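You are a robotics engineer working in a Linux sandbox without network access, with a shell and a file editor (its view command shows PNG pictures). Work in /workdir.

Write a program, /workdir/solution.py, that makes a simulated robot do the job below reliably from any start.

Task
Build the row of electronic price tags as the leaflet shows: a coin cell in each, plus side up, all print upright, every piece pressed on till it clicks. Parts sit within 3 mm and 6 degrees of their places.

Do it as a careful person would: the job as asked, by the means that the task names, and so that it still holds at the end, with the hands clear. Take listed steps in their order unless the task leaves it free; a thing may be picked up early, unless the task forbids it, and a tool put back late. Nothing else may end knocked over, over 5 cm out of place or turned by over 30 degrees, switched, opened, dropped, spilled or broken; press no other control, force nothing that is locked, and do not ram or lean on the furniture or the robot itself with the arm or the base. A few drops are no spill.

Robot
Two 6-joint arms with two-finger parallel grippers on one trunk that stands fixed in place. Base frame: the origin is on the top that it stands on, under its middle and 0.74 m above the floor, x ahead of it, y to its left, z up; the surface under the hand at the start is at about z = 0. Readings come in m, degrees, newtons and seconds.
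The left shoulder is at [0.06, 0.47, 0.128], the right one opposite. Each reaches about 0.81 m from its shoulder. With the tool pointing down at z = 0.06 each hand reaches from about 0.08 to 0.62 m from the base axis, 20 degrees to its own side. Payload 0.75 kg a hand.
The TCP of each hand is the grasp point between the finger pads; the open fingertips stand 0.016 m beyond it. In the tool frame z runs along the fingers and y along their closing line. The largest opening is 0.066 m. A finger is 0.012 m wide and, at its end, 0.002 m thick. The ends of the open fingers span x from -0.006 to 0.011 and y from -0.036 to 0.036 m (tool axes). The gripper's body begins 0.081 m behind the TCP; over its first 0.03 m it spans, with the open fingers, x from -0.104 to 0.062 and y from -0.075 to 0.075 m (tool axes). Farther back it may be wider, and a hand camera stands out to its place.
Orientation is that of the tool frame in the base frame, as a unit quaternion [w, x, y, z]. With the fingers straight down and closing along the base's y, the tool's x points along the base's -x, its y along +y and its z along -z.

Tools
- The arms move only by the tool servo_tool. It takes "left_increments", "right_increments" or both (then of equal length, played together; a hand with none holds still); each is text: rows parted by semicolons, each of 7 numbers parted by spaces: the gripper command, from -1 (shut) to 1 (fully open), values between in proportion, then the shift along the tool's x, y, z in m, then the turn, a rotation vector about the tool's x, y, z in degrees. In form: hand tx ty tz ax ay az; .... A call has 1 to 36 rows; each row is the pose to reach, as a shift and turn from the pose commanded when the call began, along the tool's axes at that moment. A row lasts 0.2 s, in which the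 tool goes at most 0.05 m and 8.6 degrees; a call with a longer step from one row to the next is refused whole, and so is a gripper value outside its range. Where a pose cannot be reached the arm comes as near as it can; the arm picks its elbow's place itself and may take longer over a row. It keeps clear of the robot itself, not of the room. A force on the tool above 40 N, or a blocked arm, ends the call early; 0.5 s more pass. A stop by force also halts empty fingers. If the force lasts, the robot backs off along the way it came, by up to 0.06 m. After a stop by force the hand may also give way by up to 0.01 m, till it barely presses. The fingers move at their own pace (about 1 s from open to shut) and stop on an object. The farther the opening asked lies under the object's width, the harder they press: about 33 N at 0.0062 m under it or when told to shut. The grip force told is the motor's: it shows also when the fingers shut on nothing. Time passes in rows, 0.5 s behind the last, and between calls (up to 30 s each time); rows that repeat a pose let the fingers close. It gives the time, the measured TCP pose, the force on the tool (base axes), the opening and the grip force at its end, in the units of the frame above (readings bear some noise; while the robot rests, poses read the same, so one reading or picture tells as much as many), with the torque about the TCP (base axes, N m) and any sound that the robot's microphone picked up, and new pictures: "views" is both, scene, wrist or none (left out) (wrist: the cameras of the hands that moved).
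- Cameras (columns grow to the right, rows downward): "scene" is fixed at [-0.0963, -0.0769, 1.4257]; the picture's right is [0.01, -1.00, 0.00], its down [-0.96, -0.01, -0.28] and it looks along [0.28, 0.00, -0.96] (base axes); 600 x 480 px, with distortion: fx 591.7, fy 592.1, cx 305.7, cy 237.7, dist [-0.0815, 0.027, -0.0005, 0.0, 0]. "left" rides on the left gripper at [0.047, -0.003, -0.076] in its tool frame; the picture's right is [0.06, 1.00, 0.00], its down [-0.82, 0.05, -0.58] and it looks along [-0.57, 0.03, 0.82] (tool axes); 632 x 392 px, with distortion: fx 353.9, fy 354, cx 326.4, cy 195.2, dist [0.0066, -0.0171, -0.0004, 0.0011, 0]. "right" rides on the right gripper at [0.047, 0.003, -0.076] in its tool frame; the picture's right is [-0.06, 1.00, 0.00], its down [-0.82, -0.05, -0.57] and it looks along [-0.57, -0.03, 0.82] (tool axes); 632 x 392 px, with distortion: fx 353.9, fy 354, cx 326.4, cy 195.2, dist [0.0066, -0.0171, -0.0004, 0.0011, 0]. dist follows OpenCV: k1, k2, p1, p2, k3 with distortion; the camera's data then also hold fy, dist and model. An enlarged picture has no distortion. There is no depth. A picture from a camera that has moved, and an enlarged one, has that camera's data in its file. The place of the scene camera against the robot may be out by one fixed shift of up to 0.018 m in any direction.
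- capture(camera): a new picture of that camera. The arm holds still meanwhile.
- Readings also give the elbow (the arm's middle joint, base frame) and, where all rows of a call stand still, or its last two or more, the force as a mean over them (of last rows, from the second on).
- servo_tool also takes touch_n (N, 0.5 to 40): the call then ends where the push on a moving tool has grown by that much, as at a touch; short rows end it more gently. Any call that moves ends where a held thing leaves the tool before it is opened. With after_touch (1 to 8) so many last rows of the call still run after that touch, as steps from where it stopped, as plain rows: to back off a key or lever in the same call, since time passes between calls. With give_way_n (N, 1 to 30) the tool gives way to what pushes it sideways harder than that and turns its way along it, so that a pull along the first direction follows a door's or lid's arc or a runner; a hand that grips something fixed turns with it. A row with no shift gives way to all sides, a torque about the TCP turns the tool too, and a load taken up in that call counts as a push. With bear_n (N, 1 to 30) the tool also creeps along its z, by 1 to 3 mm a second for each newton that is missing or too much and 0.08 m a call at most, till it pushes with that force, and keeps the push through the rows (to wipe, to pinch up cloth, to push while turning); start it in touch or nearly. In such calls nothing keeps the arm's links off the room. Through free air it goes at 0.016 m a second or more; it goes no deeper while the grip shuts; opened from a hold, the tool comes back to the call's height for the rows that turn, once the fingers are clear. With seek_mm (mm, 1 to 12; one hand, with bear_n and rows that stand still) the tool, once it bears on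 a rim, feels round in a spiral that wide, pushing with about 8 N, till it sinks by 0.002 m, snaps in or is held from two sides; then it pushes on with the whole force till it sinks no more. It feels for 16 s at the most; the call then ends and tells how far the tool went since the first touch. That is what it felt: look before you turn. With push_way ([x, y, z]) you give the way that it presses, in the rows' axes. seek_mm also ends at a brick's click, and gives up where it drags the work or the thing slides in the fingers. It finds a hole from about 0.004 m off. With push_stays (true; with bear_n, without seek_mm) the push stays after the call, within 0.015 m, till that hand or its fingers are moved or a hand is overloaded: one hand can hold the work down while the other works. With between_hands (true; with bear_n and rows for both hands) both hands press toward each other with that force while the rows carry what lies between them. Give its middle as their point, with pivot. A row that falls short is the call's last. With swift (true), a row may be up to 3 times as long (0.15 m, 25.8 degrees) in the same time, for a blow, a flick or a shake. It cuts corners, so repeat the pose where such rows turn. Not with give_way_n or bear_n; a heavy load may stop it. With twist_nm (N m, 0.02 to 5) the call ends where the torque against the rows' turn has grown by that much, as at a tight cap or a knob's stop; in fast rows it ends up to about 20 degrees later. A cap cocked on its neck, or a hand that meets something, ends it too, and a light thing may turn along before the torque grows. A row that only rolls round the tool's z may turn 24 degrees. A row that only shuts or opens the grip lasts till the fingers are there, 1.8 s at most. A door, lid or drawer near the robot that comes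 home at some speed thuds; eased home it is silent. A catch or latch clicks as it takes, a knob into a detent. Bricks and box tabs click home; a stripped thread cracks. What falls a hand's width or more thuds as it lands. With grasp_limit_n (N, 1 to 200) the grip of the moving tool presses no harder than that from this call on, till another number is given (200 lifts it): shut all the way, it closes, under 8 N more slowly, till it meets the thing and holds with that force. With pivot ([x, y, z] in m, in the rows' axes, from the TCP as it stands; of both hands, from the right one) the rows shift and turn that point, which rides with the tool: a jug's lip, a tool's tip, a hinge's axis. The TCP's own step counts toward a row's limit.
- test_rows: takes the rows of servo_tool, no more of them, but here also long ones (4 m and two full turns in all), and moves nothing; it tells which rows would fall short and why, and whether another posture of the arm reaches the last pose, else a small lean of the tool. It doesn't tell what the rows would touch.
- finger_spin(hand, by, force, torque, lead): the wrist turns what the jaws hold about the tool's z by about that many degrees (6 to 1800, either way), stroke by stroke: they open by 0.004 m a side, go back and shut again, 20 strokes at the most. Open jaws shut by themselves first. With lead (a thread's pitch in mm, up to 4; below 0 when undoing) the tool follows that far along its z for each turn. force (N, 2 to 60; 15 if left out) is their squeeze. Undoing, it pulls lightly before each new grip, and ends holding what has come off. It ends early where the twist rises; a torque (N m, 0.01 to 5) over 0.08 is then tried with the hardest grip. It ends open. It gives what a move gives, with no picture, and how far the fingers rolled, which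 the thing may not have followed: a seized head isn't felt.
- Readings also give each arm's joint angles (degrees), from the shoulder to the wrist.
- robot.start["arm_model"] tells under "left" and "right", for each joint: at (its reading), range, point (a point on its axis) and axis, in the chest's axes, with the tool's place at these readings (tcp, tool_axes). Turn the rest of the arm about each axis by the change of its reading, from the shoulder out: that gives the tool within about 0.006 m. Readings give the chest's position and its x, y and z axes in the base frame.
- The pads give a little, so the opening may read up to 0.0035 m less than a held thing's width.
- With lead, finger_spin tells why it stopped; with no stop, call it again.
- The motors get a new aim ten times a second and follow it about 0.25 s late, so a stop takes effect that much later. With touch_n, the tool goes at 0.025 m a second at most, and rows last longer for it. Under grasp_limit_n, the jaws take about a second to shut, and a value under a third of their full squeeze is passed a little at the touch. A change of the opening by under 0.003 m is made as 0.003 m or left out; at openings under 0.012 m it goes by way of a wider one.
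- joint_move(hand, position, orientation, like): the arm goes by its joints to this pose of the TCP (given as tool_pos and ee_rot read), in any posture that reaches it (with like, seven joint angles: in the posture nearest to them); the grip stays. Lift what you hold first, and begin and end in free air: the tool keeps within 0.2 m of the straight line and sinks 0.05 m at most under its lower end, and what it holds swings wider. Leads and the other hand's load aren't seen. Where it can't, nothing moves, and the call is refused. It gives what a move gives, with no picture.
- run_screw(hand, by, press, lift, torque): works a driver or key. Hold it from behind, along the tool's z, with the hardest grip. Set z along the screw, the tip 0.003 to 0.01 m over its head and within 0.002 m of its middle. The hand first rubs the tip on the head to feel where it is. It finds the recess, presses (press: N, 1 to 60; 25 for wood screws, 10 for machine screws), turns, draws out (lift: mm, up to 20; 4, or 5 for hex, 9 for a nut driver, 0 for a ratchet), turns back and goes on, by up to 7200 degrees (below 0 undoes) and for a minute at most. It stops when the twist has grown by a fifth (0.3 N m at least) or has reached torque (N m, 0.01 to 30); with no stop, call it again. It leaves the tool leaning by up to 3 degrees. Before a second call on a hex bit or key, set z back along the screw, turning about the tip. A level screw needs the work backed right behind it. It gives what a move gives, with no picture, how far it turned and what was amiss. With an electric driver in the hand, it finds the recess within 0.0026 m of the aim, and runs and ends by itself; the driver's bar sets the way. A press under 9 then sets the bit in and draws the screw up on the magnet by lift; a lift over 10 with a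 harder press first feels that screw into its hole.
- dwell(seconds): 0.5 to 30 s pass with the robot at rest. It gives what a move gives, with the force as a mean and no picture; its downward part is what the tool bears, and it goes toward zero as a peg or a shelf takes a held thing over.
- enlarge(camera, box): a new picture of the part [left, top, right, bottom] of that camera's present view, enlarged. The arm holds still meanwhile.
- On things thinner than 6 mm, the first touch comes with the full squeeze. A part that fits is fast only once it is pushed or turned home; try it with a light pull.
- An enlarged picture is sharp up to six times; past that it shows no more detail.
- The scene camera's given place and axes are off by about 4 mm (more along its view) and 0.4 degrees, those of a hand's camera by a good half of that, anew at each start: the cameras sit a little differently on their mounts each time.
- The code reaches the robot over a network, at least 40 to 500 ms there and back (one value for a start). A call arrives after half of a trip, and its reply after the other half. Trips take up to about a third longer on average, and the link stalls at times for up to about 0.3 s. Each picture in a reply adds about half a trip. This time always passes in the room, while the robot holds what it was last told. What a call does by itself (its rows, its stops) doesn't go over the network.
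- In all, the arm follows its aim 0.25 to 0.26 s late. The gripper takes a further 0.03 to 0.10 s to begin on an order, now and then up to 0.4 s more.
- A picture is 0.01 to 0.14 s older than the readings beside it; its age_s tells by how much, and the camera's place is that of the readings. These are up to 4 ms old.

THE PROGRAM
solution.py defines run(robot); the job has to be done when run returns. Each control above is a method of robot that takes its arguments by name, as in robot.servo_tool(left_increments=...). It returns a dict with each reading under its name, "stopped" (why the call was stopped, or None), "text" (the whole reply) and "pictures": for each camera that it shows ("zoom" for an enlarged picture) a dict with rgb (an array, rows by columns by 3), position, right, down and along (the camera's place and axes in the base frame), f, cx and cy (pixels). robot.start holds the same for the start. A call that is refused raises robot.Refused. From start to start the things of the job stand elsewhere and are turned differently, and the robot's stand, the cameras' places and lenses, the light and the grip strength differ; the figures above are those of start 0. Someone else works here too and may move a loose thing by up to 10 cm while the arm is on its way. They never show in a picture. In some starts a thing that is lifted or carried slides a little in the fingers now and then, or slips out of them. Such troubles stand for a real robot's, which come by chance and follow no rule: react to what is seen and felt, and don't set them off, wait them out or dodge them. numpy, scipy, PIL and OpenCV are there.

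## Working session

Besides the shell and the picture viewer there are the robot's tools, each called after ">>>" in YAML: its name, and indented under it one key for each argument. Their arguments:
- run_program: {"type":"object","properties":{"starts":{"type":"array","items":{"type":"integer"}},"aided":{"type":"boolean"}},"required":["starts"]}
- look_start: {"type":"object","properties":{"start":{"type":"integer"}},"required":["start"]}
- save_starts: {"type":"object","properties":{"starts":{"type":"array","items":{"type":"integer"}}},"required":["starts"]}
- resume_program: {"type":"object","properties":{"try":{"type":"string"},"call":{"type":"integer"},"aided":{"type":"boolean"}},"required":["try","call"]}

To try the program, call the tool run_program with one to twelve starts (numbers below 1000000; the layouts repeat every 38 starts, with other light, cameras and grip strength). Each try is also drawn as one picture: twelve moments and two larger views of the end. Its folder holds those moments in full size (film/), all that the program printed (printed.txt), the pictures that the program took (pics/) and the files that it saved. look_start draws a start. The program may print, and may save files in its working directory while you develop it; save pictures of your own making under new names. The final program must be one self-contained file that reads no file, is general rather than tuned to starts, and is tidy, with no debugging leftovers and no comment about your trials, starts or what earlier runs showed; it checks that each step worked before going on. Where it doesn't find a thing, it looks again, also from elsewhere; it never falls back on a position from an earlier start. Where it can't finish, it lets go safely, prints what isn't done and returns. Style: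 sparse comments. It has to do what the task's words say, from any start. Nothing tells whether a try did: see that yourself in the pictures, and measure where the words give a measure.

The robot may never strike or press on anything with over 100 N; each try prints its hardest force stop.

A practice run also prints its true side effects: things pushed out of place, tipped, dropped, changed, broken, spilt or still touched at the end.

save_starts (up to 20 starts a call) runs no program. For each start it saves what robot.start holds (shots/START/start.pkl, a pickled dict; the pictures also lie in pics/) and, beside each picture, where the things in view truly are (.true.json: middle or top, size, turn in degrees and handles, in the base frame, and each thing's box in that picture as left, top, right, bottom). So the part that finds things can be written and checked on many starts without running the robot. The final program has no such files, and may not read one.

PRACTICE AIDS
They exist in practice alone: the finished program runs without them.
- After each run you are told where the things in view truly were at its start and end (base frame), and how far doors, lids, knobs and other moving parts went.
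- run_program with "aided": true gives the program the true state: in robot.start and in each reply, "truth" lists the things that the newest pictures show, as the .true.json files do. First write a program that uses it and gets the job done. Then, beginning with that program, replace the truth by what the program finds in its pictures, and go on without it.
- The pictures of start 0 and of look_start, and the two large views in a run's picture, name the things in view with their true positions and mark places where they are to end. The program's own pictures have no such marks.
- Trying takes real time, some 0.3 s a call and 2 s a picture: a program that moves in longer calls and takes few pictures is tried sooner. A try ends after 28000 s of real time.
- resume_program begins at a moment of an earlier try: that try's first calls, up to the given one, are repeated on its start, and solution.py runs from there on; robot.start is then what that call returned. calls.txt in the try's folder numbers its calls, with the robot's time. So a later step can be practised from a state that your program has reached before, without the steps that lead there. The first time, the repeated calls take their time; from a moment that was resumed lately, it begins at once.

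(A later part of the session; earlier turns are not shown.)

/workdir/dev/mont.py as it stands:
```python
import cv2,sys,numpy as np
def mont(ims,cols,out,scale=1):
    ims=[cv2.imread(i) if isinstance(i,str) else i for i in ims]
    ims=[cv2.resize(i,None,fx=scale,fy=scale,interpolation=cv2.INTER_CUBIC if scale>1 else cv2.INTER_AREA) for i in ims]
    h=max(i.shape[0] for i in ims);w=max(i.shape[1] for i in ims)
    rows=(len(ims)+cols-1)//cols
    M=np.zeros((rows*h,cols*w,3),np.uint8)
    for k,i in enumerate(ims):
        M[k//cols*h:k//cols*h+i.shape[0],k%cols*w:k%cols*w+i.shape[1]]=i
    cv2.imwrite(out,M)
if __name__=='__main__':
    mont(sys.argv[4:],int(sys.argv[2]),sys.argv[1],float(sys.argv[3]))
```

View /workdir/dev/m.png

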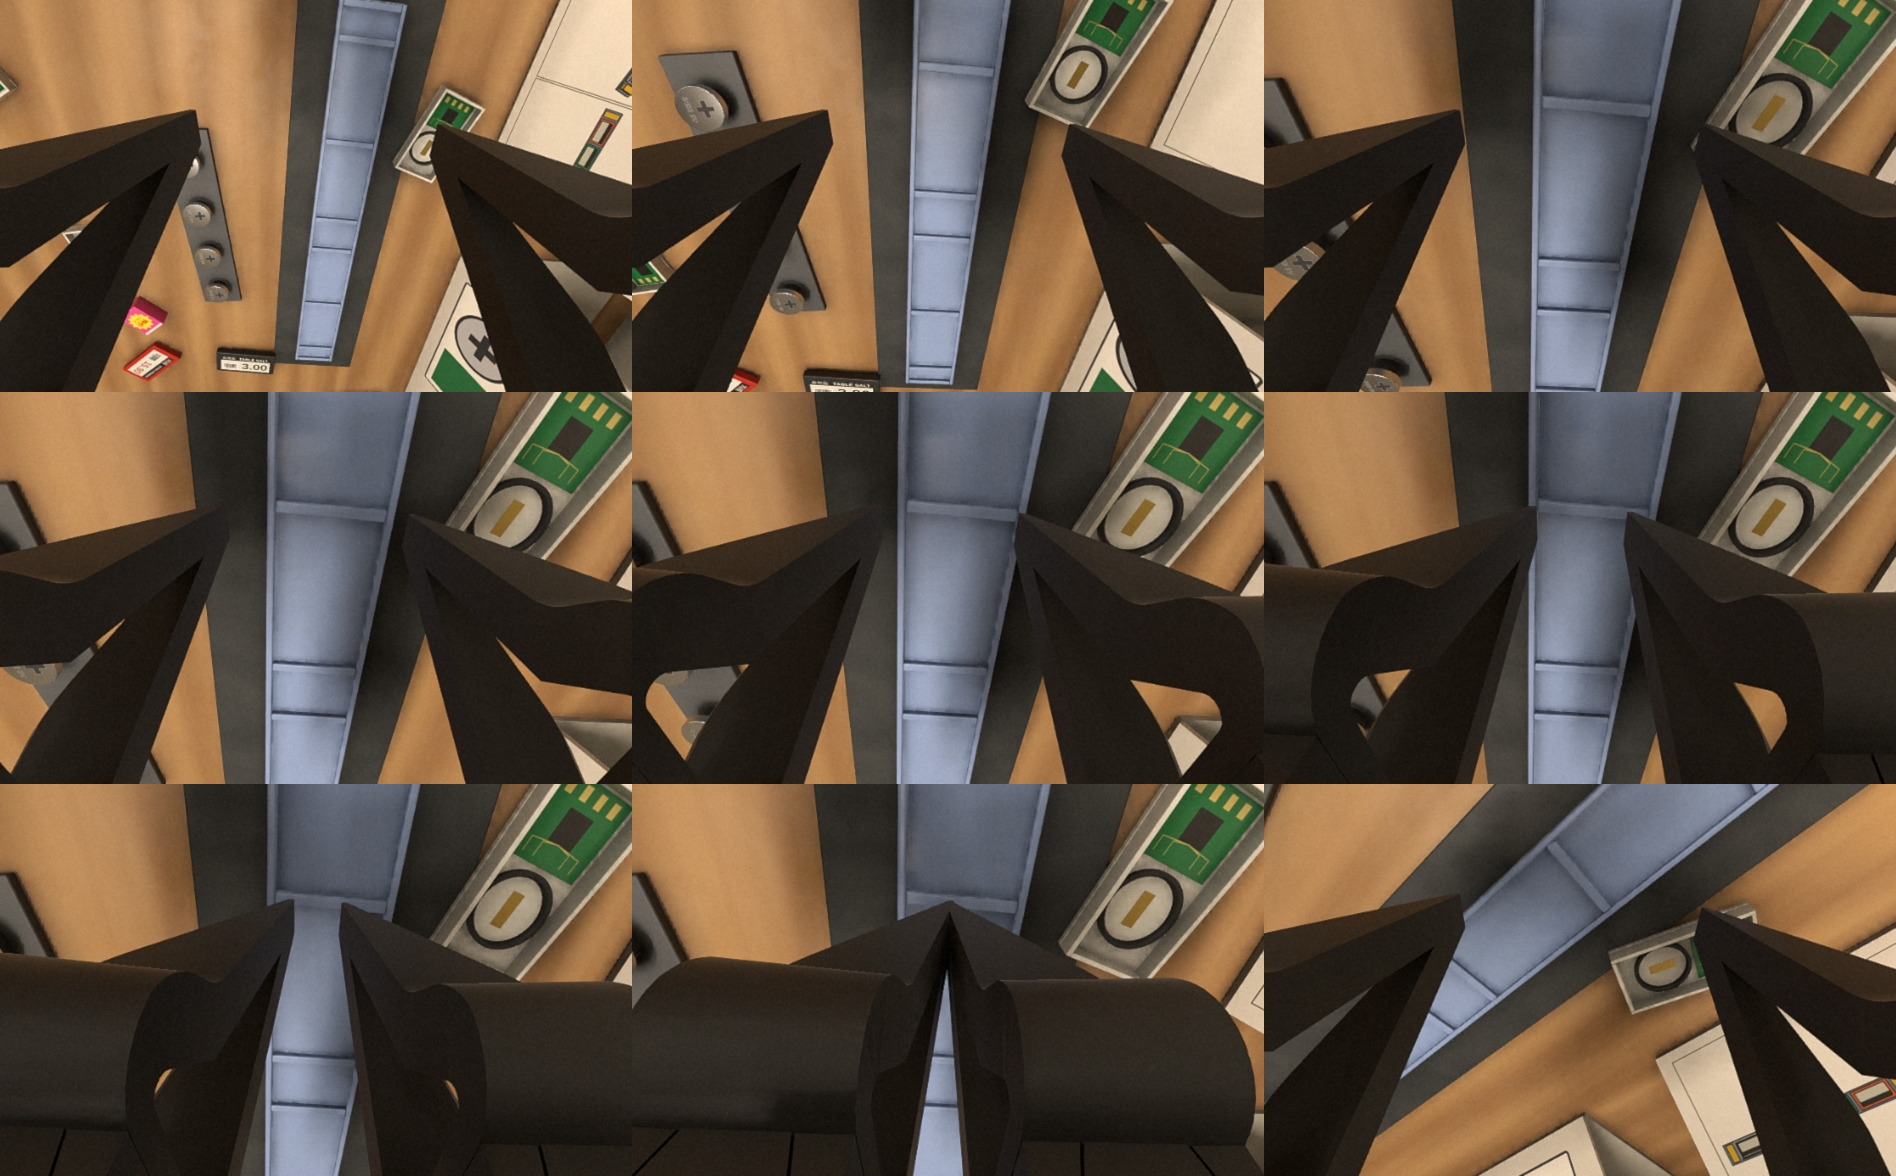

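```bash
cd /workdir; cat > dev/kin.py <<'E'
import numpy as np, pickle, time
from scipy.spatial.transform import Rotation as Rot
def qR(q): return Rot.from_quat([q[1],q[2],q[3],q[0]]).as_matrix()
def Rq(R):
    q=Rot.from_matrix(R).as_quat(); return [float(q[3]),*map(float,q[:3])]
def rot(v): return Rot.from_rotvec(v).as_matrix()
def rv(R): return Rot.from_matrix(R).as_rotvec()
def T_(R,p):
    T=np.eye(4);T[:3,:3]=R;T[:3,3]=p;return T
def down(yaw,lean=0):
    return Rot.from_euler('z',yaw-180,degrees=True).as_matrix()@np.diag([-1.,1,-1])@Rot.from_euler('y',lean,degrees=True).as_matrix()
IDX=[0,1,3,4,5,6]
class Kin:
    def __init__(s,start,h):
        m=start['arm_model'][h];c=np.array(start['chest position'])
        s.q0=np.radians(m['at'])[IDX];s.pt=np.array(m['point'])[IDX]+c
        a=np.array(m['axis'])[IDX];s.ax=a/np.linalg.norm(a,axis=1)[:,None]
        s.T0=T_(Rot.from_matrix(np.array(m['tool_axes']).T).as_matrix(),np.array(m['tcp'])+c)
    def fk(s,q,jac=False):
        T=np.eye(4);A=[];P=[]
        for a,p,d in zip(s.ax,s.pt,q-s.q0):
            A.append(T[:3,:3]@a);P.append(T[:3,:3]@p+T[:3,3])
            R=rot(a*d);T=T@T_(R,p-R@p)
        T=T@s.T0
        if not jac: return T
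        A=np.array(A);P=np.array(P)
        return T,np.vstack([np.cross(A,T[:3,3]-P).T,A.T])
    def ik(s,T,q):
        q=np.array(q)
        for i in range(100):
            F,J=s.fk(q,True);e=np.r_[T[:3,3]-F[:3,3],rv(T[:3,:3]@F[:3,:3].T)]
            if np.abs(e).max()<1e-7:break
            d=np.linalg.solve(J,e);q+=d*min(1,.3/np.abs(d).max())
        return q
class J:
    def __init__(s,robot,h):
        s.r=robot;s.h=h;s.k=Kin(robot.start,h);s.log=[];s.last=robot.start;s.g=1
        s.qc=s.q()
    def q(s): return np.radians(s.last[s.h+'_joint angles'])[IDX]
    def T(s): return T_(qR(s.last[s.h+'_ee_rot']),s.last[s.h+'_tool_pos'])
    def rec(s,r,tag):
        s.last=r;s.log.append(dict(tag=tag,h=s.h,qc=s.qc.copy(),r=r));return r
    def jm(s,T,tag='jm'):
        s.qc=s.k.ik(T,s.q())
        return s.rec(s.r.joint_move(hand=s.h,position=[float(v) for v in T[:3,3]],orientation=Rq(T[:3,:3]),like=[float(v) for v in np.insert(np.degrees(s.qc),2,0)]),tag)
    def path(s,qs,tag='',**k):
        A=np.linalg.inv(s.k.fk(s.qc));rows=[]
        for q in qs:
            D=A@s.k.fk(q);rows.append([s.g,*D[:3,3],*np.degrees(rv(D[:3,:3]))])
        s.qc=np.array(qs[-1])
        return s.rec(s.r.servo_tool(**{s.h+'_increments':';'.join(' '.join('%.6f'%v for v in r) for r in rows)},**k),tag)
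    def line(s,T,tag='',step=0.03,hold=0,**k):
        A=s.k.fk(s.qc);d=T[:3,3]-A[:3,3];w=rv(T[:3,:3]@A[:3,:3].T)
        n=int(max(1,np.ceil(np.linalg.norm(d)/step),np.ceil(np.degrees(np.linalg.norm(w))/8)));q=s.qc;qs=[]
        for i in range(1,n+1):
            q=s.k.ik(T_(rot(w*i/n)@A[:3,:3],A[:3,3]+d*i/n),q);qs.append(q)
        return s.path(qs+[q]*hold,tag,**k)
E
cat > dev/e2.py <<'E'
def run(robot):
    a=J(robot,'left')
    for P in ([0.36,0.08,0.08],[0.3,0.3,0.08]):
        a.jm(T_(down(90),P))
        a.rec(robot.dwell(seconds=1),'dwell');a.rec(robot.dwell(seconds=5),'dwell')
        a.path([a.qc],'zero');a.path([a.qc]*10,'zero')
        q0=a.qc.copy()
        for j in range(6):
            for d in [.3,.6,.9,1.2,1.5,1.6,1.7,1.4,1.1,.8,.5,.2,-.1,-.4,-.5,-.6,3,-3,0]:
                q=q0.copy();q[j]+=np.radians(d);a.path([q],'j%d'%j)
        a.rec(robot.dwell(seconds=1),'dwell');a.rec(robot.dwell(seconds=5),'dwell')
    pickle.dump((robot.start,a.log),open('log.pkl','wb'))
E
cat dev/kin.py dev/e2.py > solution.py
```

```text
(no output)
```

>>> run_program:
  starts: [1]
  aided: true

```text
start 1: the program crashed; ended at 31 s after 23 calls; force stops 0; side effects: none; picture: runs/006_start1/film.png
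truly, at the start (base frame, m): tag rail middle [0.361, -0.014, 0.007], turned -92.0 degrees; coin cell middle [0.232, 0.058, 0.016], turned -85.0 degrees; coin cell middle [0.237, 0.008, 0.016], turned -85.0 degrees; coin cell middle [0.241, -0.042, 0.016], turned -85.0 degrees; coin cell middle [0.246, -0.092, 0.016], turned -85.0 degrees; end stop middle [0.345, 0.3, 0.008], turned 69.0 degrees; tag back middle [0.134, -0.056, 0.006], turned -77.0 degrees; noodle sauce tag front middle [0.388, -0.493, 0.005], turned -86.0 degrees; tag back middle [0.07, 0.104, 0.006], turned 32.0 degrees; pickled greens tag front middle [0.42, -0.319, 0.005], turned -168.0 degrees; sale flag middle [0.16, -0.141, 0.008], turned -135.0 degrees; tag back middle [0.229, 0.388, 0.006], turned -35.0 degrees; stock powder tag front middle [0.151, -0.233, 0.005], turned -132.0 degrees; tag back middle [0.435, 0.093, 0.007], turned 69.0 degrees; table salt tag front middle [0.269, -0.224, 0.005], turned -4.0 degrees; end stop middle [0.274, -0.384, 0.008], turned -57.0 degrees
truly, at the end (base frame, m): tag rail middle [0.361, -0.014, 0.007], turned -92.0 degrees; coin cell middle [0.232, 0.058, 0.016], turned -85.0 degrees; coin cell middle [0.237, 0.008, 0.016], turned -85.0 degrees; coin cell middle [0.241, -0.042, 0.016], turned -85.0 degrees; coin cell middle [0.246, -0.092, 0.016], turned -85.0 degrees; tag back middle [0.134, -0.056, 0.006], turned -77.0 degrees; noodle sauce tag front middle [0.388, -0.493, 0.005], turned -86.0 degrees; tag back middle [0.07, 0.104, 0.006], turned 32.0 degrees; pickled greens tag front middle [0.42, -0.319, 0.005], turned -168.0 degrees; sale flag middle [0.16, -0.141, 0.008], turned -135.0 degrees; tag back middle [0.229, 0.388, 0.006],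 turned -35.0 degrees; stock powder tag front middle [0.151, -0.233, 0.005], turned -132.0 degrees; table salt tag front middle [0.269, -0.224, 0.005], turned -4.0 degrees; end stop middle [0.274, -0.384, 0.008], turned -57.0 degrees; rubber mat middle [0.361, -0.014, 0.002], turned -92.0 degrees; cell stand middle [0.239, -0.017, 0.007], turned -85.0 degrees
Traceback (most recent call last):
  File "solution.py", line 67, in run
    q=q0.copy();q[j]+=np.radians(d);a.path([q],'j%d'%j)
                                    ~~~~~~^^^^^^^^^^^^^
  File "solution.py", line 51, in path
    return s.rec(s.r.servo_tool(**{s.h+'_increments':';'.join(' '.join('%.6f'%v for v in r) for r in rows)},**k),tag)
                 ~~~~~~~~~~~~~~^^^^^^^^^^^^^^^^^^^^^^^^^^^^^^^^^^^^^^^^^^^^^^^^^^^^^^^^^^^^^^^^^^^^^^^^^^^^^^^^^
Refused: row 1 steps farther than a row can; nothing moved
```

```bash
cd /workdir; cat > dev/a2.py <<'E'
from kin import *
import sys,glob
np.set_printoptions(suppress=True,linewidth=200,formatter={'float':lambda v:'%5.2f'%v})
st,log=pickle.load(open(sorted(glob.glob('runs/*/log.pkl'))[-1],'rb'))
k=Kin(st,'left');h='left'
for l in log[int(sys.argv[1]):int(sys.argv[2])]:
    r=l['r'];q=np.radians(r[h+'_joint angles'])[IDX]
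    F,Jc=k.fk(q,True);e=np.r_[r[h+'_tool_pos']-F[:3,3],rv(qR(r[h+'_ee_rot'])@F[:3,:3].T)]
    W=np.r_[[1/1e-4]*3,[1/1e-3]*3]
    dq=np.linalg.lstsq(np.vstack([Jc*W[:,None],np.eye(6)/6e-4]),np.r_[e*W,np.zeros(6)],rcond=None)[0]
    if l['tag']=='jm':q0=l['qc']
    tau=Jc.T@np.r_[r[h+'_force'],r[h+'_wrist_torque']]
    j=int(l['tag'][1]) if l['tag'][1].isdigit() else 0
    print(l['tag'],'%5.2f'%np.degrees(l['qc']-q0)[j],np.degrees(q+dq-q0),'tau %.2f'%tau[j])
E
python3 dev/a2.py 0 126
```

```text
Traceback (most recent call last):
  File "/workdir/dev/a2.py", line 4, in <module>
    st,log=pickle.load(open(sorted(glob.glob('runs/*/log.pkl'))[-1],'rb'))
    ^^^^^^
ValueError: too many values to unpack (expected 2)
```

```bash
cd /workdir; sed -i 's/3,-3,0\]/2.5,-2.5,0]/' dev/e2.py; cat dev/kin.py dev/e2.py > solution.py
```

```text
(no output)
```

>>> run_program:
  starts: [1]
  aided: true

```text
start 1: the program ran to its end; ended at 277 s after 242 calls; force stops 0; side effects: none; picture: runs/007_start1/film.png
truly, at the start (base frame, m): tag rail middle [0.361, -0.014, 0.007], turned -92.0 degrees; coin cell middle [0.232, 0.058, 0.016], turned -85.0 degrees; coin cell middle [0.237, 0.008, 0.016], turned -85.0 degrees; coin cell middle [0.241, -0.042, 0.016], turned -85.0 degrees; coin cell middle [0.246, -0.092, 0.016], turned -85.0 degrees; end stop middle [0.345, 0.3, 0.008], turned 69.0 degrees; tag back middle [0.134, -0.056, 0.006], turned -77.0 degrees; noodle sauce tag front middle [0.388, -0.493, 0.005], turned -86.0 degrees; tag back middle [0.07, 0.104, 0.006], turned 32.0 degrees; pickled greens tag front middle [0.42, -0.319, 0.005], turned -168.0 degrees; sale flag middle [0.16, -0.141, 0.008], turned -135.0 degrees; tag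 back middle [0.229, 0.388, 0.006], turned -35.0 degrees; stock powder tag front middle [0.151, -0.233, 0.005], turned -132.0 degrees; tag back middle [0.435, 0.093, 0.007], turned 69.0 degrees; table salt tag front middle [0.269, -0.224, 0.005], turned -4.0 degrees; end stop middle [0.274, -0.384, 0.008], turned -57.0 degrees
truly, at the end (base frame, m): tag rail middle [0.361, -0.014, 0.007], turned -92.0 degrees; coin cell middle [0.232, 0.058, 0.016], turned -85.0 degrees; coin cell middle [0.237, 0.008, 0.016], turned -85.0 degrees; coin cell middle [0.241, -0.042, 0.016], turned -85.0 degrees; coin cell middle [0.246, -0.092, 0.016], turned -85.0 degrees; end stop middle [0.345, 0.3, 0.008], turned 69.0 degrees; tag back middle [0.134, -0.056, 0.006], turned -77.0 degrees; noodle sauce tag front middle [0.388, -0.493, 0.005], turned -86.0 degrees; tag back middle [0.07, 0.104, 0.006], turned 32.0 degrees; pickled greens tag front middle [0.42, -0.319, 0.005], turned -168.0 degrees; sale flag middle [0.16, -0.141, 0.008], turned -135.0 degrees; tag back middle [0.229, 0.388, 0.006], turned -35.0 degrees; stock powder tag front middle [0.151, -0.233, 0.005], turned -132.0 degrees; tag back middle [0.435, 0.093, 0.007], turned 69.0 degrees; table salt tag front middle [0.269, -0.224, 0.005], turned -4.0 degrees; end stop middle [0.274, -0.384, 0.008], turned -57.0 degrees
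```

```bash
cd /workdir; python3 dev/a2.py 0 126
```

```text
jm  0.00 [-0.11  0.36  1.07  0.28  0.08  0.19] tau -0.40
dwell  0.00 [-0.11  0.41  0.98  0.15 -0.19  0.18] tau -0.08
dwell  0.00 [-0.09  0.47  0.89  0.13 -0.20  0.18] tau 0.09
zero  0.00 [-0.08  0.47  0.89  0.10 -0.22  0.19] tau -0.02
zero  0.00 [-0.10  0.52  0.82  0.10 -0.25  0.19] tau 0.04
j0  0.30 [-0.09  0.52  0.83  0.11 -0.01  0.19] tau -0.66
j0  0.60 [ 0.22  0.62  0.73  0.10  0.07  0.16] tau 0.03
j0  0.90 [ 0.62  0.73  0.55  0.03 -0.22  0.09] tau -0.17
j0  1.20 [ 0.85  0.77  0.49  0.06  0.18  0.11] tau -0.36
j0  1.50 [ 1.09  0.77  0.45  0.16 -0.04  0.08] tau 0.03
j0  1.60 [ 1.27  0.78  0.45  0.17  0.18  0.08] tau -0.32
j0  1.70 [ 1.29  0.78  0.45  0.17  0.18  0.09] tau 0.04
j0  1.40 [ 1.29  0.81  0.42  0.17  0.19  0.09] tau 0.02
j0  1.10 [ 1.30  0.82  0.41  0.13  0.26 -0.14] tau 0.46
j0  0.80 [ 1.26  0.79  0.43 -0.16  0.29 -0.13] tau 0.23
j0  0.50 [ 0.69  0.83  0.35 -0.05  0.09 -0.12] tau -0.22
j0  0.20 [ 0.47  0.80  0.44 -0.06  0.00 -0.13] tau 0.07
j0 -0.10 [ 0.11  0.79  0.43 -0.05  0.29 -0.14] tau 0.46
j0 -0.40 [-0.20  0.82  0.42  0.13 -0.02 -0.11] tau 0.03
j0 -0.50 [-0.32  0.83  0.44  0.15 -0.02 -0.22] tau 0.26
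j0 -0.60 [-0.36  0.82  0.46  0.14 -0.01 -0.22] tau 0.18
j0  2.50 [ 2.44  0.82  0.46  0.13  0.20 -0.21] tau -0.02
j0 -2.50 [-2.57  0.84  0.45 -0.28 -0.01 -0.11] tau -0.44
j0  0.00 [-0.02  0.83  0.58 -0.26 -0.09 -0.12] tau 0.06
j1  0.30 [-0.00  0.84  0.67 -0.26 -0.30 -0.11] tau -1.21
j1  0.60 [ 0.02  0.99  0.85 -0.13 -0.16 -0.12] tau 0.16
j1  0.90 [ 0.01  1.11  0.86 -0.14 -0.30 -0.12] tau -0.86
j1  1.20 [-0.03  1.68  0.88  0.05 -0.12 -0.12] tau 0.40
j1  1.50 [-0.01  1.81  0.87  0.04 -0.38 -0.09] tau -0.87
j1  1.60 [-0.02  2.15  0.88 -0.03 -0.39 -0.11] tau -0.01
j1  1.70 [-0.02  2.24  0.88 -0.13 -0.20 -0.11] tau 0.49
j1  1.40 [-0.01  2.26  0.64 -0.15  0.16 -0.10] tau 0.85
j1  1.10 [-0.02  2.27  0.60 -0.14  0.09 -0.13] tau 0.74
j1  0.80 [ 0.01  2.27  0.57 -0.18  0.08 -0.12] tau 0.51
j1  0.50 [ 0.01  2.25  0.57 -0.18  0.28 -0.12] tau 1.50
j1  0.20 [ 0.02  2.20  0.47  0.03  0.30 -0.11] tau 1.42
j1 -0.10 [ 0.02  2.01  0.43 -0.05  0.19 -0.10] tau 0.92
j1 -0.40 [ 0.01  1.56  0.49 -0.05  0.11 -0.08] tau 0.25
j1 -0.50 [ 0.02  1.39  0.46 -0.06  0.12 -0.08] tau 0.42
j1 -0.60 [ 0.05  1.23  0.46 -0.08 -0.09 -0.02] tau 0.60
j1  2.50 [ 0.05  2.71  0.59 -0.05 -0.17 -0.09] tau -0.38
j1 -2.50 [ 0.04 -0.48  0.58  0.00  0.23 -0.03] tau 1.79
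j1  0.00 [ 0.02  0.31  0.63  0.12 -0.23 -0.11] tau -0.86
j2  0.30 [ 0.06  0.56  0.66  0.04 -0.13 -0.12] tau -0.89
j2  0.60 [ 0.05  0.58  1.12 -0.06 -0.31 -0.02] tau -1.54
j2  0.90 [ 0.06  0.59  1.22  0.07 -0.11 -0.10] tau -1.30
j2  1.20 [ 0.05  0.59  1.74  0.06 -0.21 -0.08] tau -0.37
j2  1.50 [ 0.05  0.58  2.15 -0.04 -0.40 -0.09] tau -1.53
j2  1.60 [ 0.05  0.60  2.16 -0.04 -0.40 -0.09] tau -1.88
j2  1.70 [ 0.05  0.63  2.18 -0.15  0.00 -0.03] tau 1.47
j2  1.40 [ 0.06  0.61  2.16 -0.05 -0.10 -0.07] tau 0.33
j2  1.10 [ 0.05  0.61  2.05 -0.02  0.10 -0.08] tau 2.24
j2  0.80 [ 0.04  0.67  1.84 -0.08  0.16 -0.12] tau 2.43
j2  0.50 [ 0.04  0.63  1.69 -0.07 -0.27 -0.12] tau -0.02
j2  0.20 [ 0.04  0.66  1.26 -0.04 -0.03 -0.12] tau 2.65
j2 -0.10 [ 0.04  0.64  0.65 -0.05  0.47 -0.12] tau 2.72
j2 -0.40 [ 0.04  0.61  0.67 -0.09 -0.09 -0.09] tau 0.38
j2 -0.50 [ 0.03  0.64  0.60 -0.06 -0.10 -0.10] tau 2.13
j2 -0.60 [ 0.05  0.65  0.08 -0.07  0.20 -0.11] tau 2.60
j2  2.50 [ 0.06  0.70  2.10 -0.08  0.34 -0.11] tau -1.10
j2 -2.50 [ 0.05  0.67 -1.51  0.10  0.01 -0.12] tau 2.46
j2  0.00 [ 0.08  0.73 -0.16 -0.03  0.17 -0.09] tau -0.85
j3  0.30 [ 0.06  0.74  0.07 -0.03  0.20 -0.11] tau -0.02
j3  0.60 [ 0.06  0.74  0.25  0.32  0.09 -0.02] tau -0.11
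j3  0.90 [ 0.05  0.78  0.26  0.71  0.17  0.07] tau 0.13
j3  1.20 [ 0.06  0.74  0.29  1.14  0.13  0.08] tau -0.13
j3  1.50 [ 0.07  0.76  0.35  1.46  0.08  0.10] tau -0.03
j3  1.60 [ 0.07  0.75  0.37  1.46 -0.01  0.10] tau 0.13
j3  1.70 [ 0.07  0.75  0.43  1.46 -0.03  0.10] tau 0.08
j3  1.40 [ 0.06  0.75  0.44  1.46 -0.02  0.10] tau 0.32
j3  1.10 [ 0.06  0.76  0.44  1.46 -0.03  0.10] tau -0.01
j3  0.80 [ 0.05  0.78  0.66  1.16 -0.39  0.09] tau 0.15
j3  0.50 [ 0.04  0.79  0.65  0.61  0.00  0.07] tau -0.13
j3  0.20 [ 0.04  0.80  0.65  0.26  0.08  0.09] tau -0.04
j3 -0.10 [ 0.05  0.83  0.61 -0.06  0.06  0.08] tau -0.12
j3 -0.40 [ 0.07  0.80  0.63 -0.35  0.07  0.10] tau 0.21
j3 -0.50 [ 0.06  0.80  0.63 -0.36  0.07  0.10] tau 0.22
j3 -0.60 [ 0.06  0.83  0.58 -0.36  0.10  0.10] tau -0.02
j3  2.50 [ 0.02  0.80  0.59  2.16  0.02  0.00] tau -0.20
j3 -2.50 [ 0.07  0.82  0.56 -2.25 -0.01  0.07] tau -0.02
j3  0.00 [ 0.03  0.81  0.55 -0.17  0.19 -0.04] tau -0.17
j4  0.30 [ 0.06  0.84  0.48 -0.04  0.10  0.00] tau 0.23
j4  0.60 [ 0.05  0.85  0.48 -0.07  0.40  0.00] tau -0.25
j4  0.90 [ 0.05  0.84  0.57 -0.16  0.90 -0.01] tau 0.47
j4  1.20 [ 0.06  0.85  0.56 -0.18  1.18 -0.03] tau 0.53
j4  1.50 [ 0.05  0.84  0.55 -0.15  1.28 -0.01] tau -0.23
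j4  1.60 [ 0.05  0.85  0.56 -0.15  1.28 -0.01] tau -0.19
j4  1.70 [ 0.05  0.84  0.56 -0.15  1.29 -0.01] tau -0.50
j4  1.40 [ 0.05  0.83  0.54 -0.14  1.39 -0.01] tau 0.85
j4  1.10 [ 0.05  0.83  0.51  0.03  1.37 -0.03] tau 0.35
j4  0.80 [ 0.05  0.81  0.57 -0.06  1.00 -0.02] tau 0.65
j4  0.50 [ 0.07  0.85  0.52 -0.14  0.67 -0.03] tau 0.20
j4  0.20 [ 0.05  0.82  0.56 -0.19  0.32 -0.03] tau -0.63
j4 -0.10 [ 0.05  0.81  0.55 -0.04  0.29  0.00] tau 0.59
j4 -0.40 [ 0.04  0.82  0.57 -0.10  0.01 -0.04] tau 0.84
j4 -0.50 [ 0.03  0.84  0.49 -0.15 -0.29 -0.02] tau 0.08
j4 -0.60 [ 0.03  0.85  0.49 -0.15 -0.29 -0.02] tau 1.38
j4  2.50 [ 0.04  0.88  0.49  0.03  2.20 -0.01] tau 0.14
j4 -2.50 [ 0.06  0.86  0.49 -0.06 -1.90 -0.02] tau 0.90
j4  0.00 [ 0.06  0.86  0.55  0.03 -0.28 -0.04] tau -0.42
j5  0.30 [ 0.05  0.87  0.54  0.05 -0.10 -0.01] tau -0.10
j5  0.60 [ 0.05  0.87  0.54  0.05 -0.10 -0.01] tau -0.09
j5  0.90 [ 0.04  0.89  0.53  0.03  0.09  0.61] tau -0.07
j5  1.20 [ 0.04  0.89  0.52  0.02  0.17  0.68] tau -0.08
j5  1.50 [ 0.05  0.91  0.66 -0.06 -0.31  1.49] tau -0.04
j5  1.60 [ 0.03  0.91  0.65 -0.05  0.01  1.49] tau 0.03
j5  1.70 [ 0.01  0.91  0.65  0.02  0.01  1.48] tau 0.05
j5  1.40 [ 0.01  0.90  0.65  0.02  0.01  1.48] tau 0.04
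j5  1.10 [ 0.01  0.91  0.64  0.01  0.00  1.48] tau 0.05
j5  0.80 [ 0.01  0.91  0.64  0.14  0.00  1.01] tau 0.07
j5  0.50 [ 0.02  0.91  0.69  0.04 -0.37  0.89] tau 0.11
j5  0.20 [ 0.01  0.91  0.72  0.05 -0.05  0.60] tau 0.08
j5 -0.10 [ 0.03  0.90  0.73 -0.06 -0.22  0.40] tau 0.09
j5 -0.40 [ 0.04  0.92  0.65 -0.08  0.29  0.07] tau 0.07
j5 -0.50 [ 0.02  0.92  0.64 -0.06 -0.05 -0.01] tau 0.10
j5 -0.60 [ 0.03  0.91  0.67 -0.08 -0.11 -0.05] tau 0.10
j5  2.50 [ 0.04  0.88  0.69  0.10 -0.06  1.97] tau -0.13
j5 -2.50 [ 0.04  0.89  0.67  0.03  0.11 -2.34] tau 0.07
j5  0.00 [ 0.04  0.91  0.65 -0.05 -0.19 -0.19] tau -0.09
dwell  0.00 [ 0.03  0.87  0.73 -0.05 -0.24 -0.19] tau 0.03
dwell  0.00 [ 0.03  0.85  0.78 -0.06 -0.28 -0.12] tau -0.35
jm  0.00 [ 0.34  1.15 -0.05 -0.07  0.16  0.37] tau 0.08
dwell  0.00 [ 0.33  1.08  0.06 -0.07  0.14  0.37] tau 0.22
dwell  0.00 [ 0.28  0.97  0.21 -0.06  0.08  0.35] tau 0.19
zero  0.00 [ 0.25  0.97  0.21 -0.04  0.08  0.39] tau 0.10
zero  0.00 [ 0.23  0.94  0.26 -0.04  0.07  0.31] tau 0.31
```

```bash
cd /workdir; cat > dev/e3.py <<'E'
def run(robot):
    tr=robot.start['truth']
    def find(n,y=None):
        c=[t for t in tr if t['name'].startswith(n)]
        return c[0] if y is None else min(c,key=lambda t:abs(t['centre'][1]-y))
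    L=J(robot,'left');R=J(robot,'right');R.log=L.log
    def look(a,t,yaw,z=0.07,box=(160,0,480,198)):
        Rm=down(yaw);p=np.array(t['centre']);p[2]=z;p-=Rm[:,0]*0.0
        T=a.k.fk(a.qc);T[2,3]=0.13;a.line(T)
        a.line(T_(Rm,[p[0],p[1],0.13]));a.line(T_(Rm,p+Rm[:,0]*0.02),t['name'],views='wrist')
        r=robot.enlarge(camera=a.h,box=list(box));a.log.append(dict(tag='zoom',h=a.h,r=r))
    L.jm(T_(down(180),[0.3,0.35,0.2]));R.jm(T_(down(180),[0.3,-0.4,0.2]))
    b=find('tag back',0.388);look(L,b,145);look(L,b,235)
    look(L,find('end',0.3),159)
    look(L,find('coin',0.06),95,0.06)
    look(L,dict(name='rail',centre=[0.366,0.14,0]),88)
    look(L,dict(name='rail',centre=[0.366,0.16,0]),178)
    L.line(T_(down(180),[0.3,0.35,0.2]))
    look(R,find('noodle'),274);look(R,find('pick'),192);look(R,find('table'),176);look(R,find('stock'),228);look(R,find('sale'),225)
    pickle.dump((robot.start,L.log),open('log.pkl','wb'))
E
cat dev/kin.py dev/e3.py > solution.py
```

```text
(no output)
```

>>> run_program:
  starts: [1]
  aided: true

```text
start 1: the program ran to its end; ended at 70 s after 47 calls; force stops 0; side effects: none; picture: runs/008_start1/film.png
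truly, at the start (base frame, m): tag rail middle [0.361, -0.014, 0.007], turned -92.0 degrees; coin cell middle [0.232, 0.058, 0.016], turned -85.0 degrees; coin cell middle [0.237, 0.008, 0.016], turned -85.0 degrees; coin cell middle [0.241, -0.042, 0.016], turned -85.0 degrees; coin cell middle [0.246, -0.092, 0.016], turned -85.0 degrees; end stop middle [0.345, 0.3, 0.008], turned 69.0 degrees; tag back middle [0.134, -0.056, 0.006], turned -77.0 degrees; noodle sauce tag front middle [0.388, -0.493, 0.005], turned -86.0 degrees; tag back middle [0.07, 0.104, 0.006], turned 32.0 degrees; pickled greens tag front middle [0.42, -0.319, 0.005], turned -168.0 degrees; sale flag middle [0.16, -0.141, 0.008], turned -135.0 degrees; tag back middle [0.229, 0.388, 0.006], turned -35.0 degrees; stock powder tag front middle [0.151, -0.233, 0.005], turned -132.0 degrees; tag back middle [0.435, 0.093, 0.007], turned 69.0 degrees; table salt tag front middle [0.269, -0.224, 0.005], turned -4.0 degrees; end stop middle [0.274, -0.384, 0.008], turned -57.0 degrees
truly, at the end (base frame, m): tag rail middle [0.361, -0.014, 0.007], turned -92.0 degrees; coin cell middle [0.232, 0.058, 0.016], turned -85.0 degrees; coin cell middle [0.237, 0.008, 0.016], turned -85.0 degrees; coin cell middle [0.241, -0.042, 0.016], turned -85.0 degrees; coin cell middle [0.246, -0.092, 0.016], turned -85.0 degrees; end stop middle [0.387, 0.358, 0.008], turned 75.0 degrees; tag back middle [0.134, -0.056, 0.006], turned -77.0 degrees; noodle sauce tag front middle [0.388, -0.493, 0.005], turned -86.0 degrees; tag back middle [0.07, 0.104, 0.006], turned 32.0 degrees; pickled greens tag front middle [0.42, -0.319, 0.005], turned -168.0 degrees; sale flag middle [0.16, -0.141, 0.008], turned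 -135.0 degrees; tag back middle [0.229, 0.388, 0.006], turned -35.0 degrees; stock powder tag front middle [0.151, -0.233, 0.005], turned -132.0 degrees; tag back middle [0.435, 0.093, 0.007], turned 69.0 degrees; table salt tag front middle [0.269, -0.224, 0.005], turned -4.0 degrees; end stop middle [0.274, -0.384, 0.008], turned -57.0 degrees
```

```bash
cd /workdir; python3 dev/mont.py dev/m.png 3 1 runs/008_start1/pics/*zoom.png
```

```text
(no output)
```

View /workdir/dev/m.png

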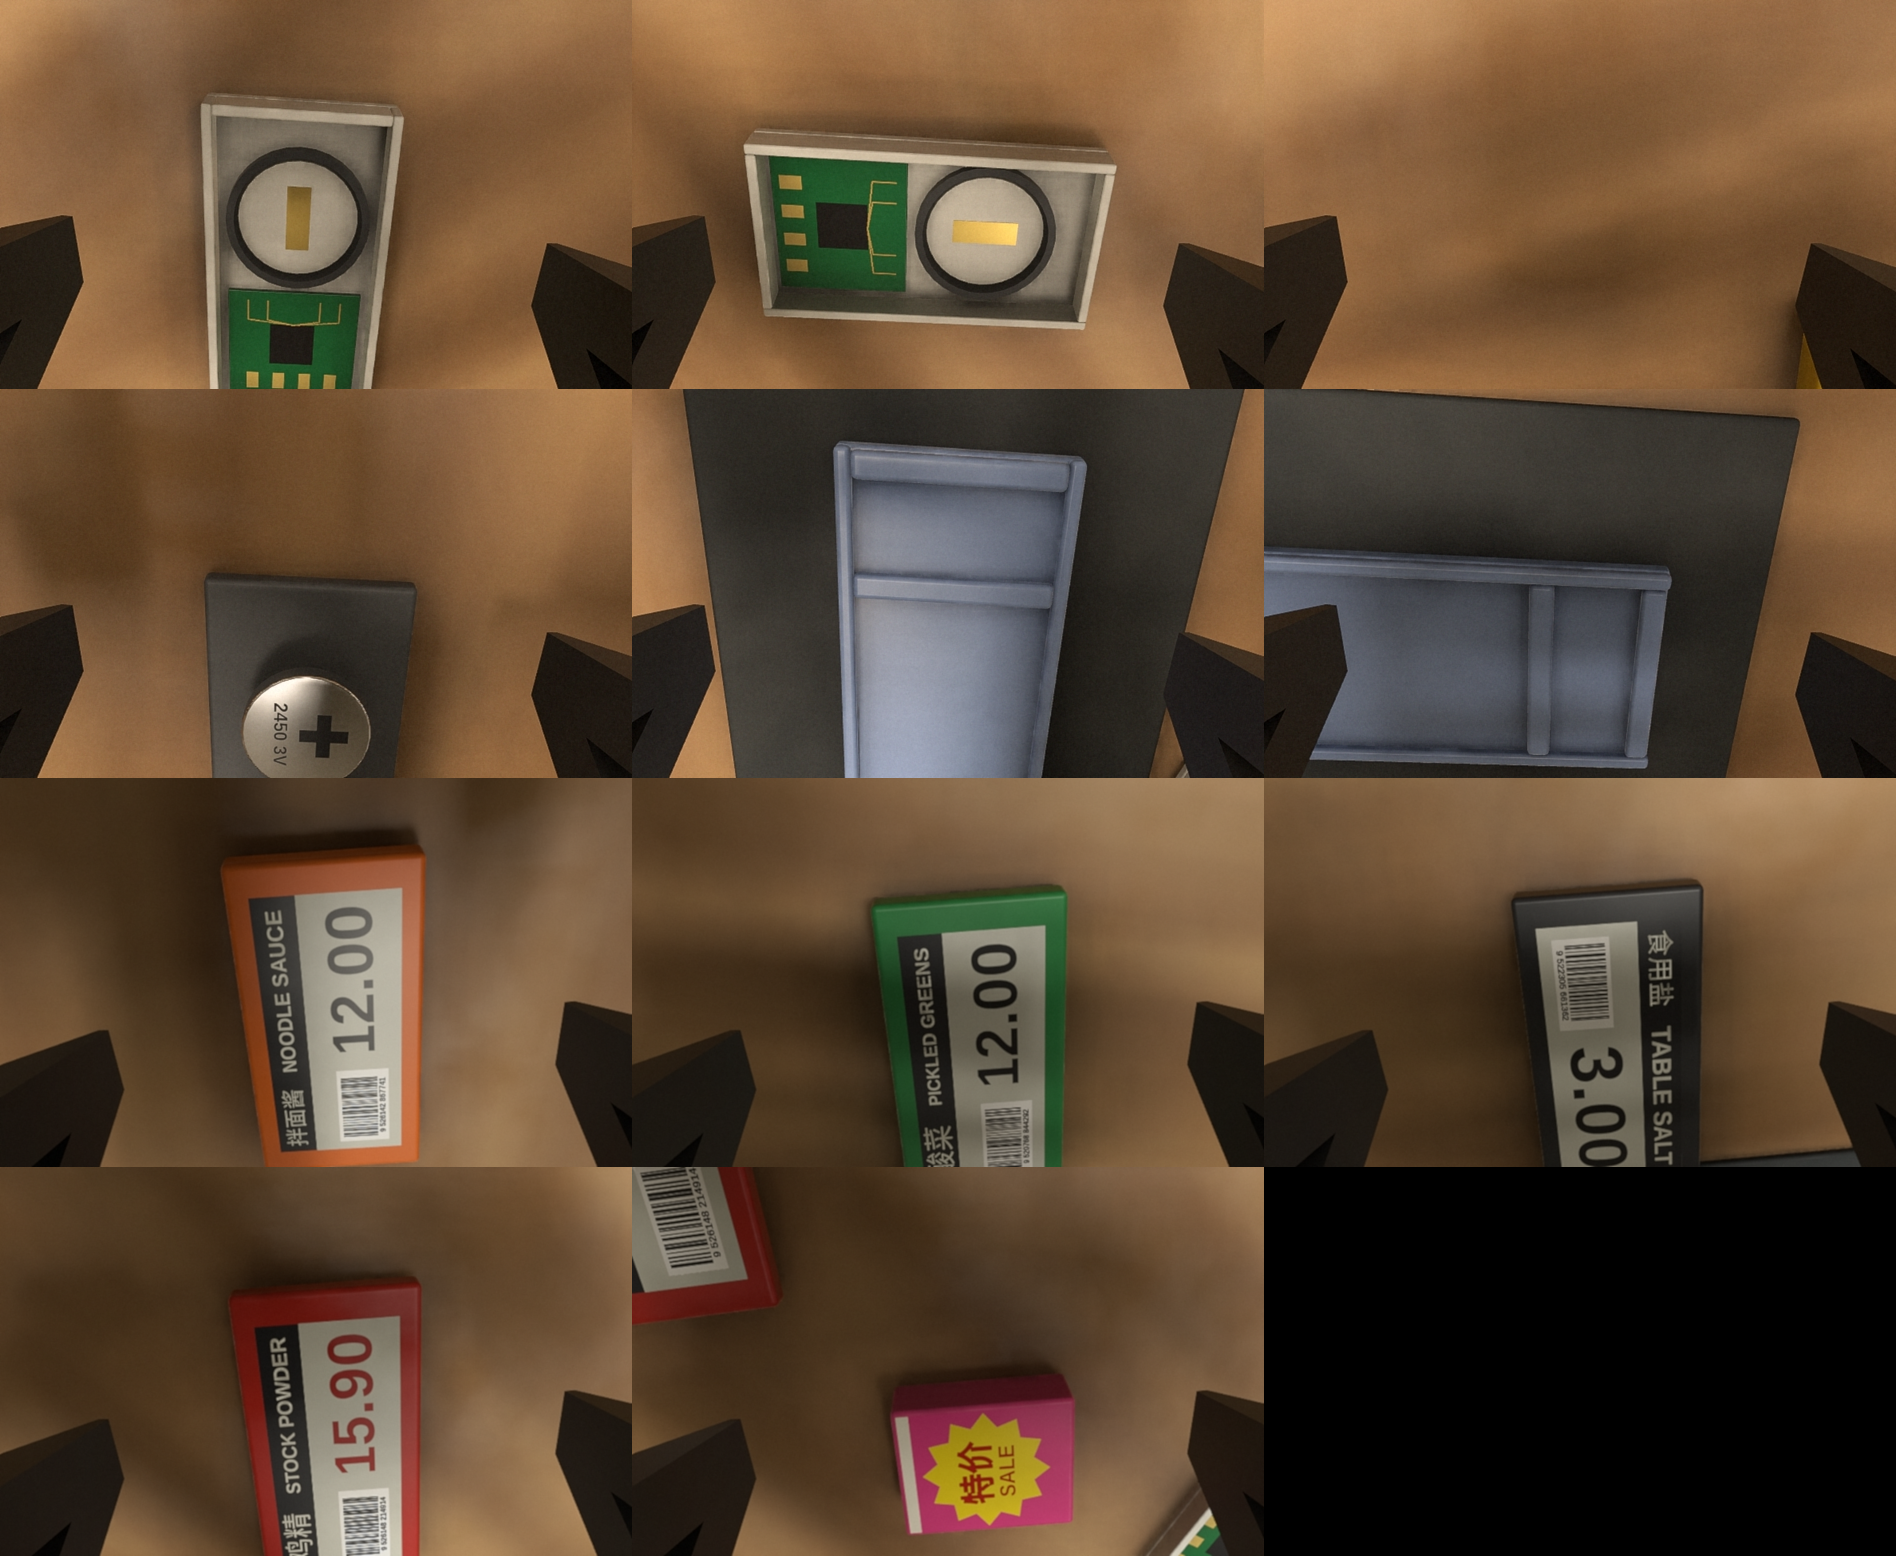

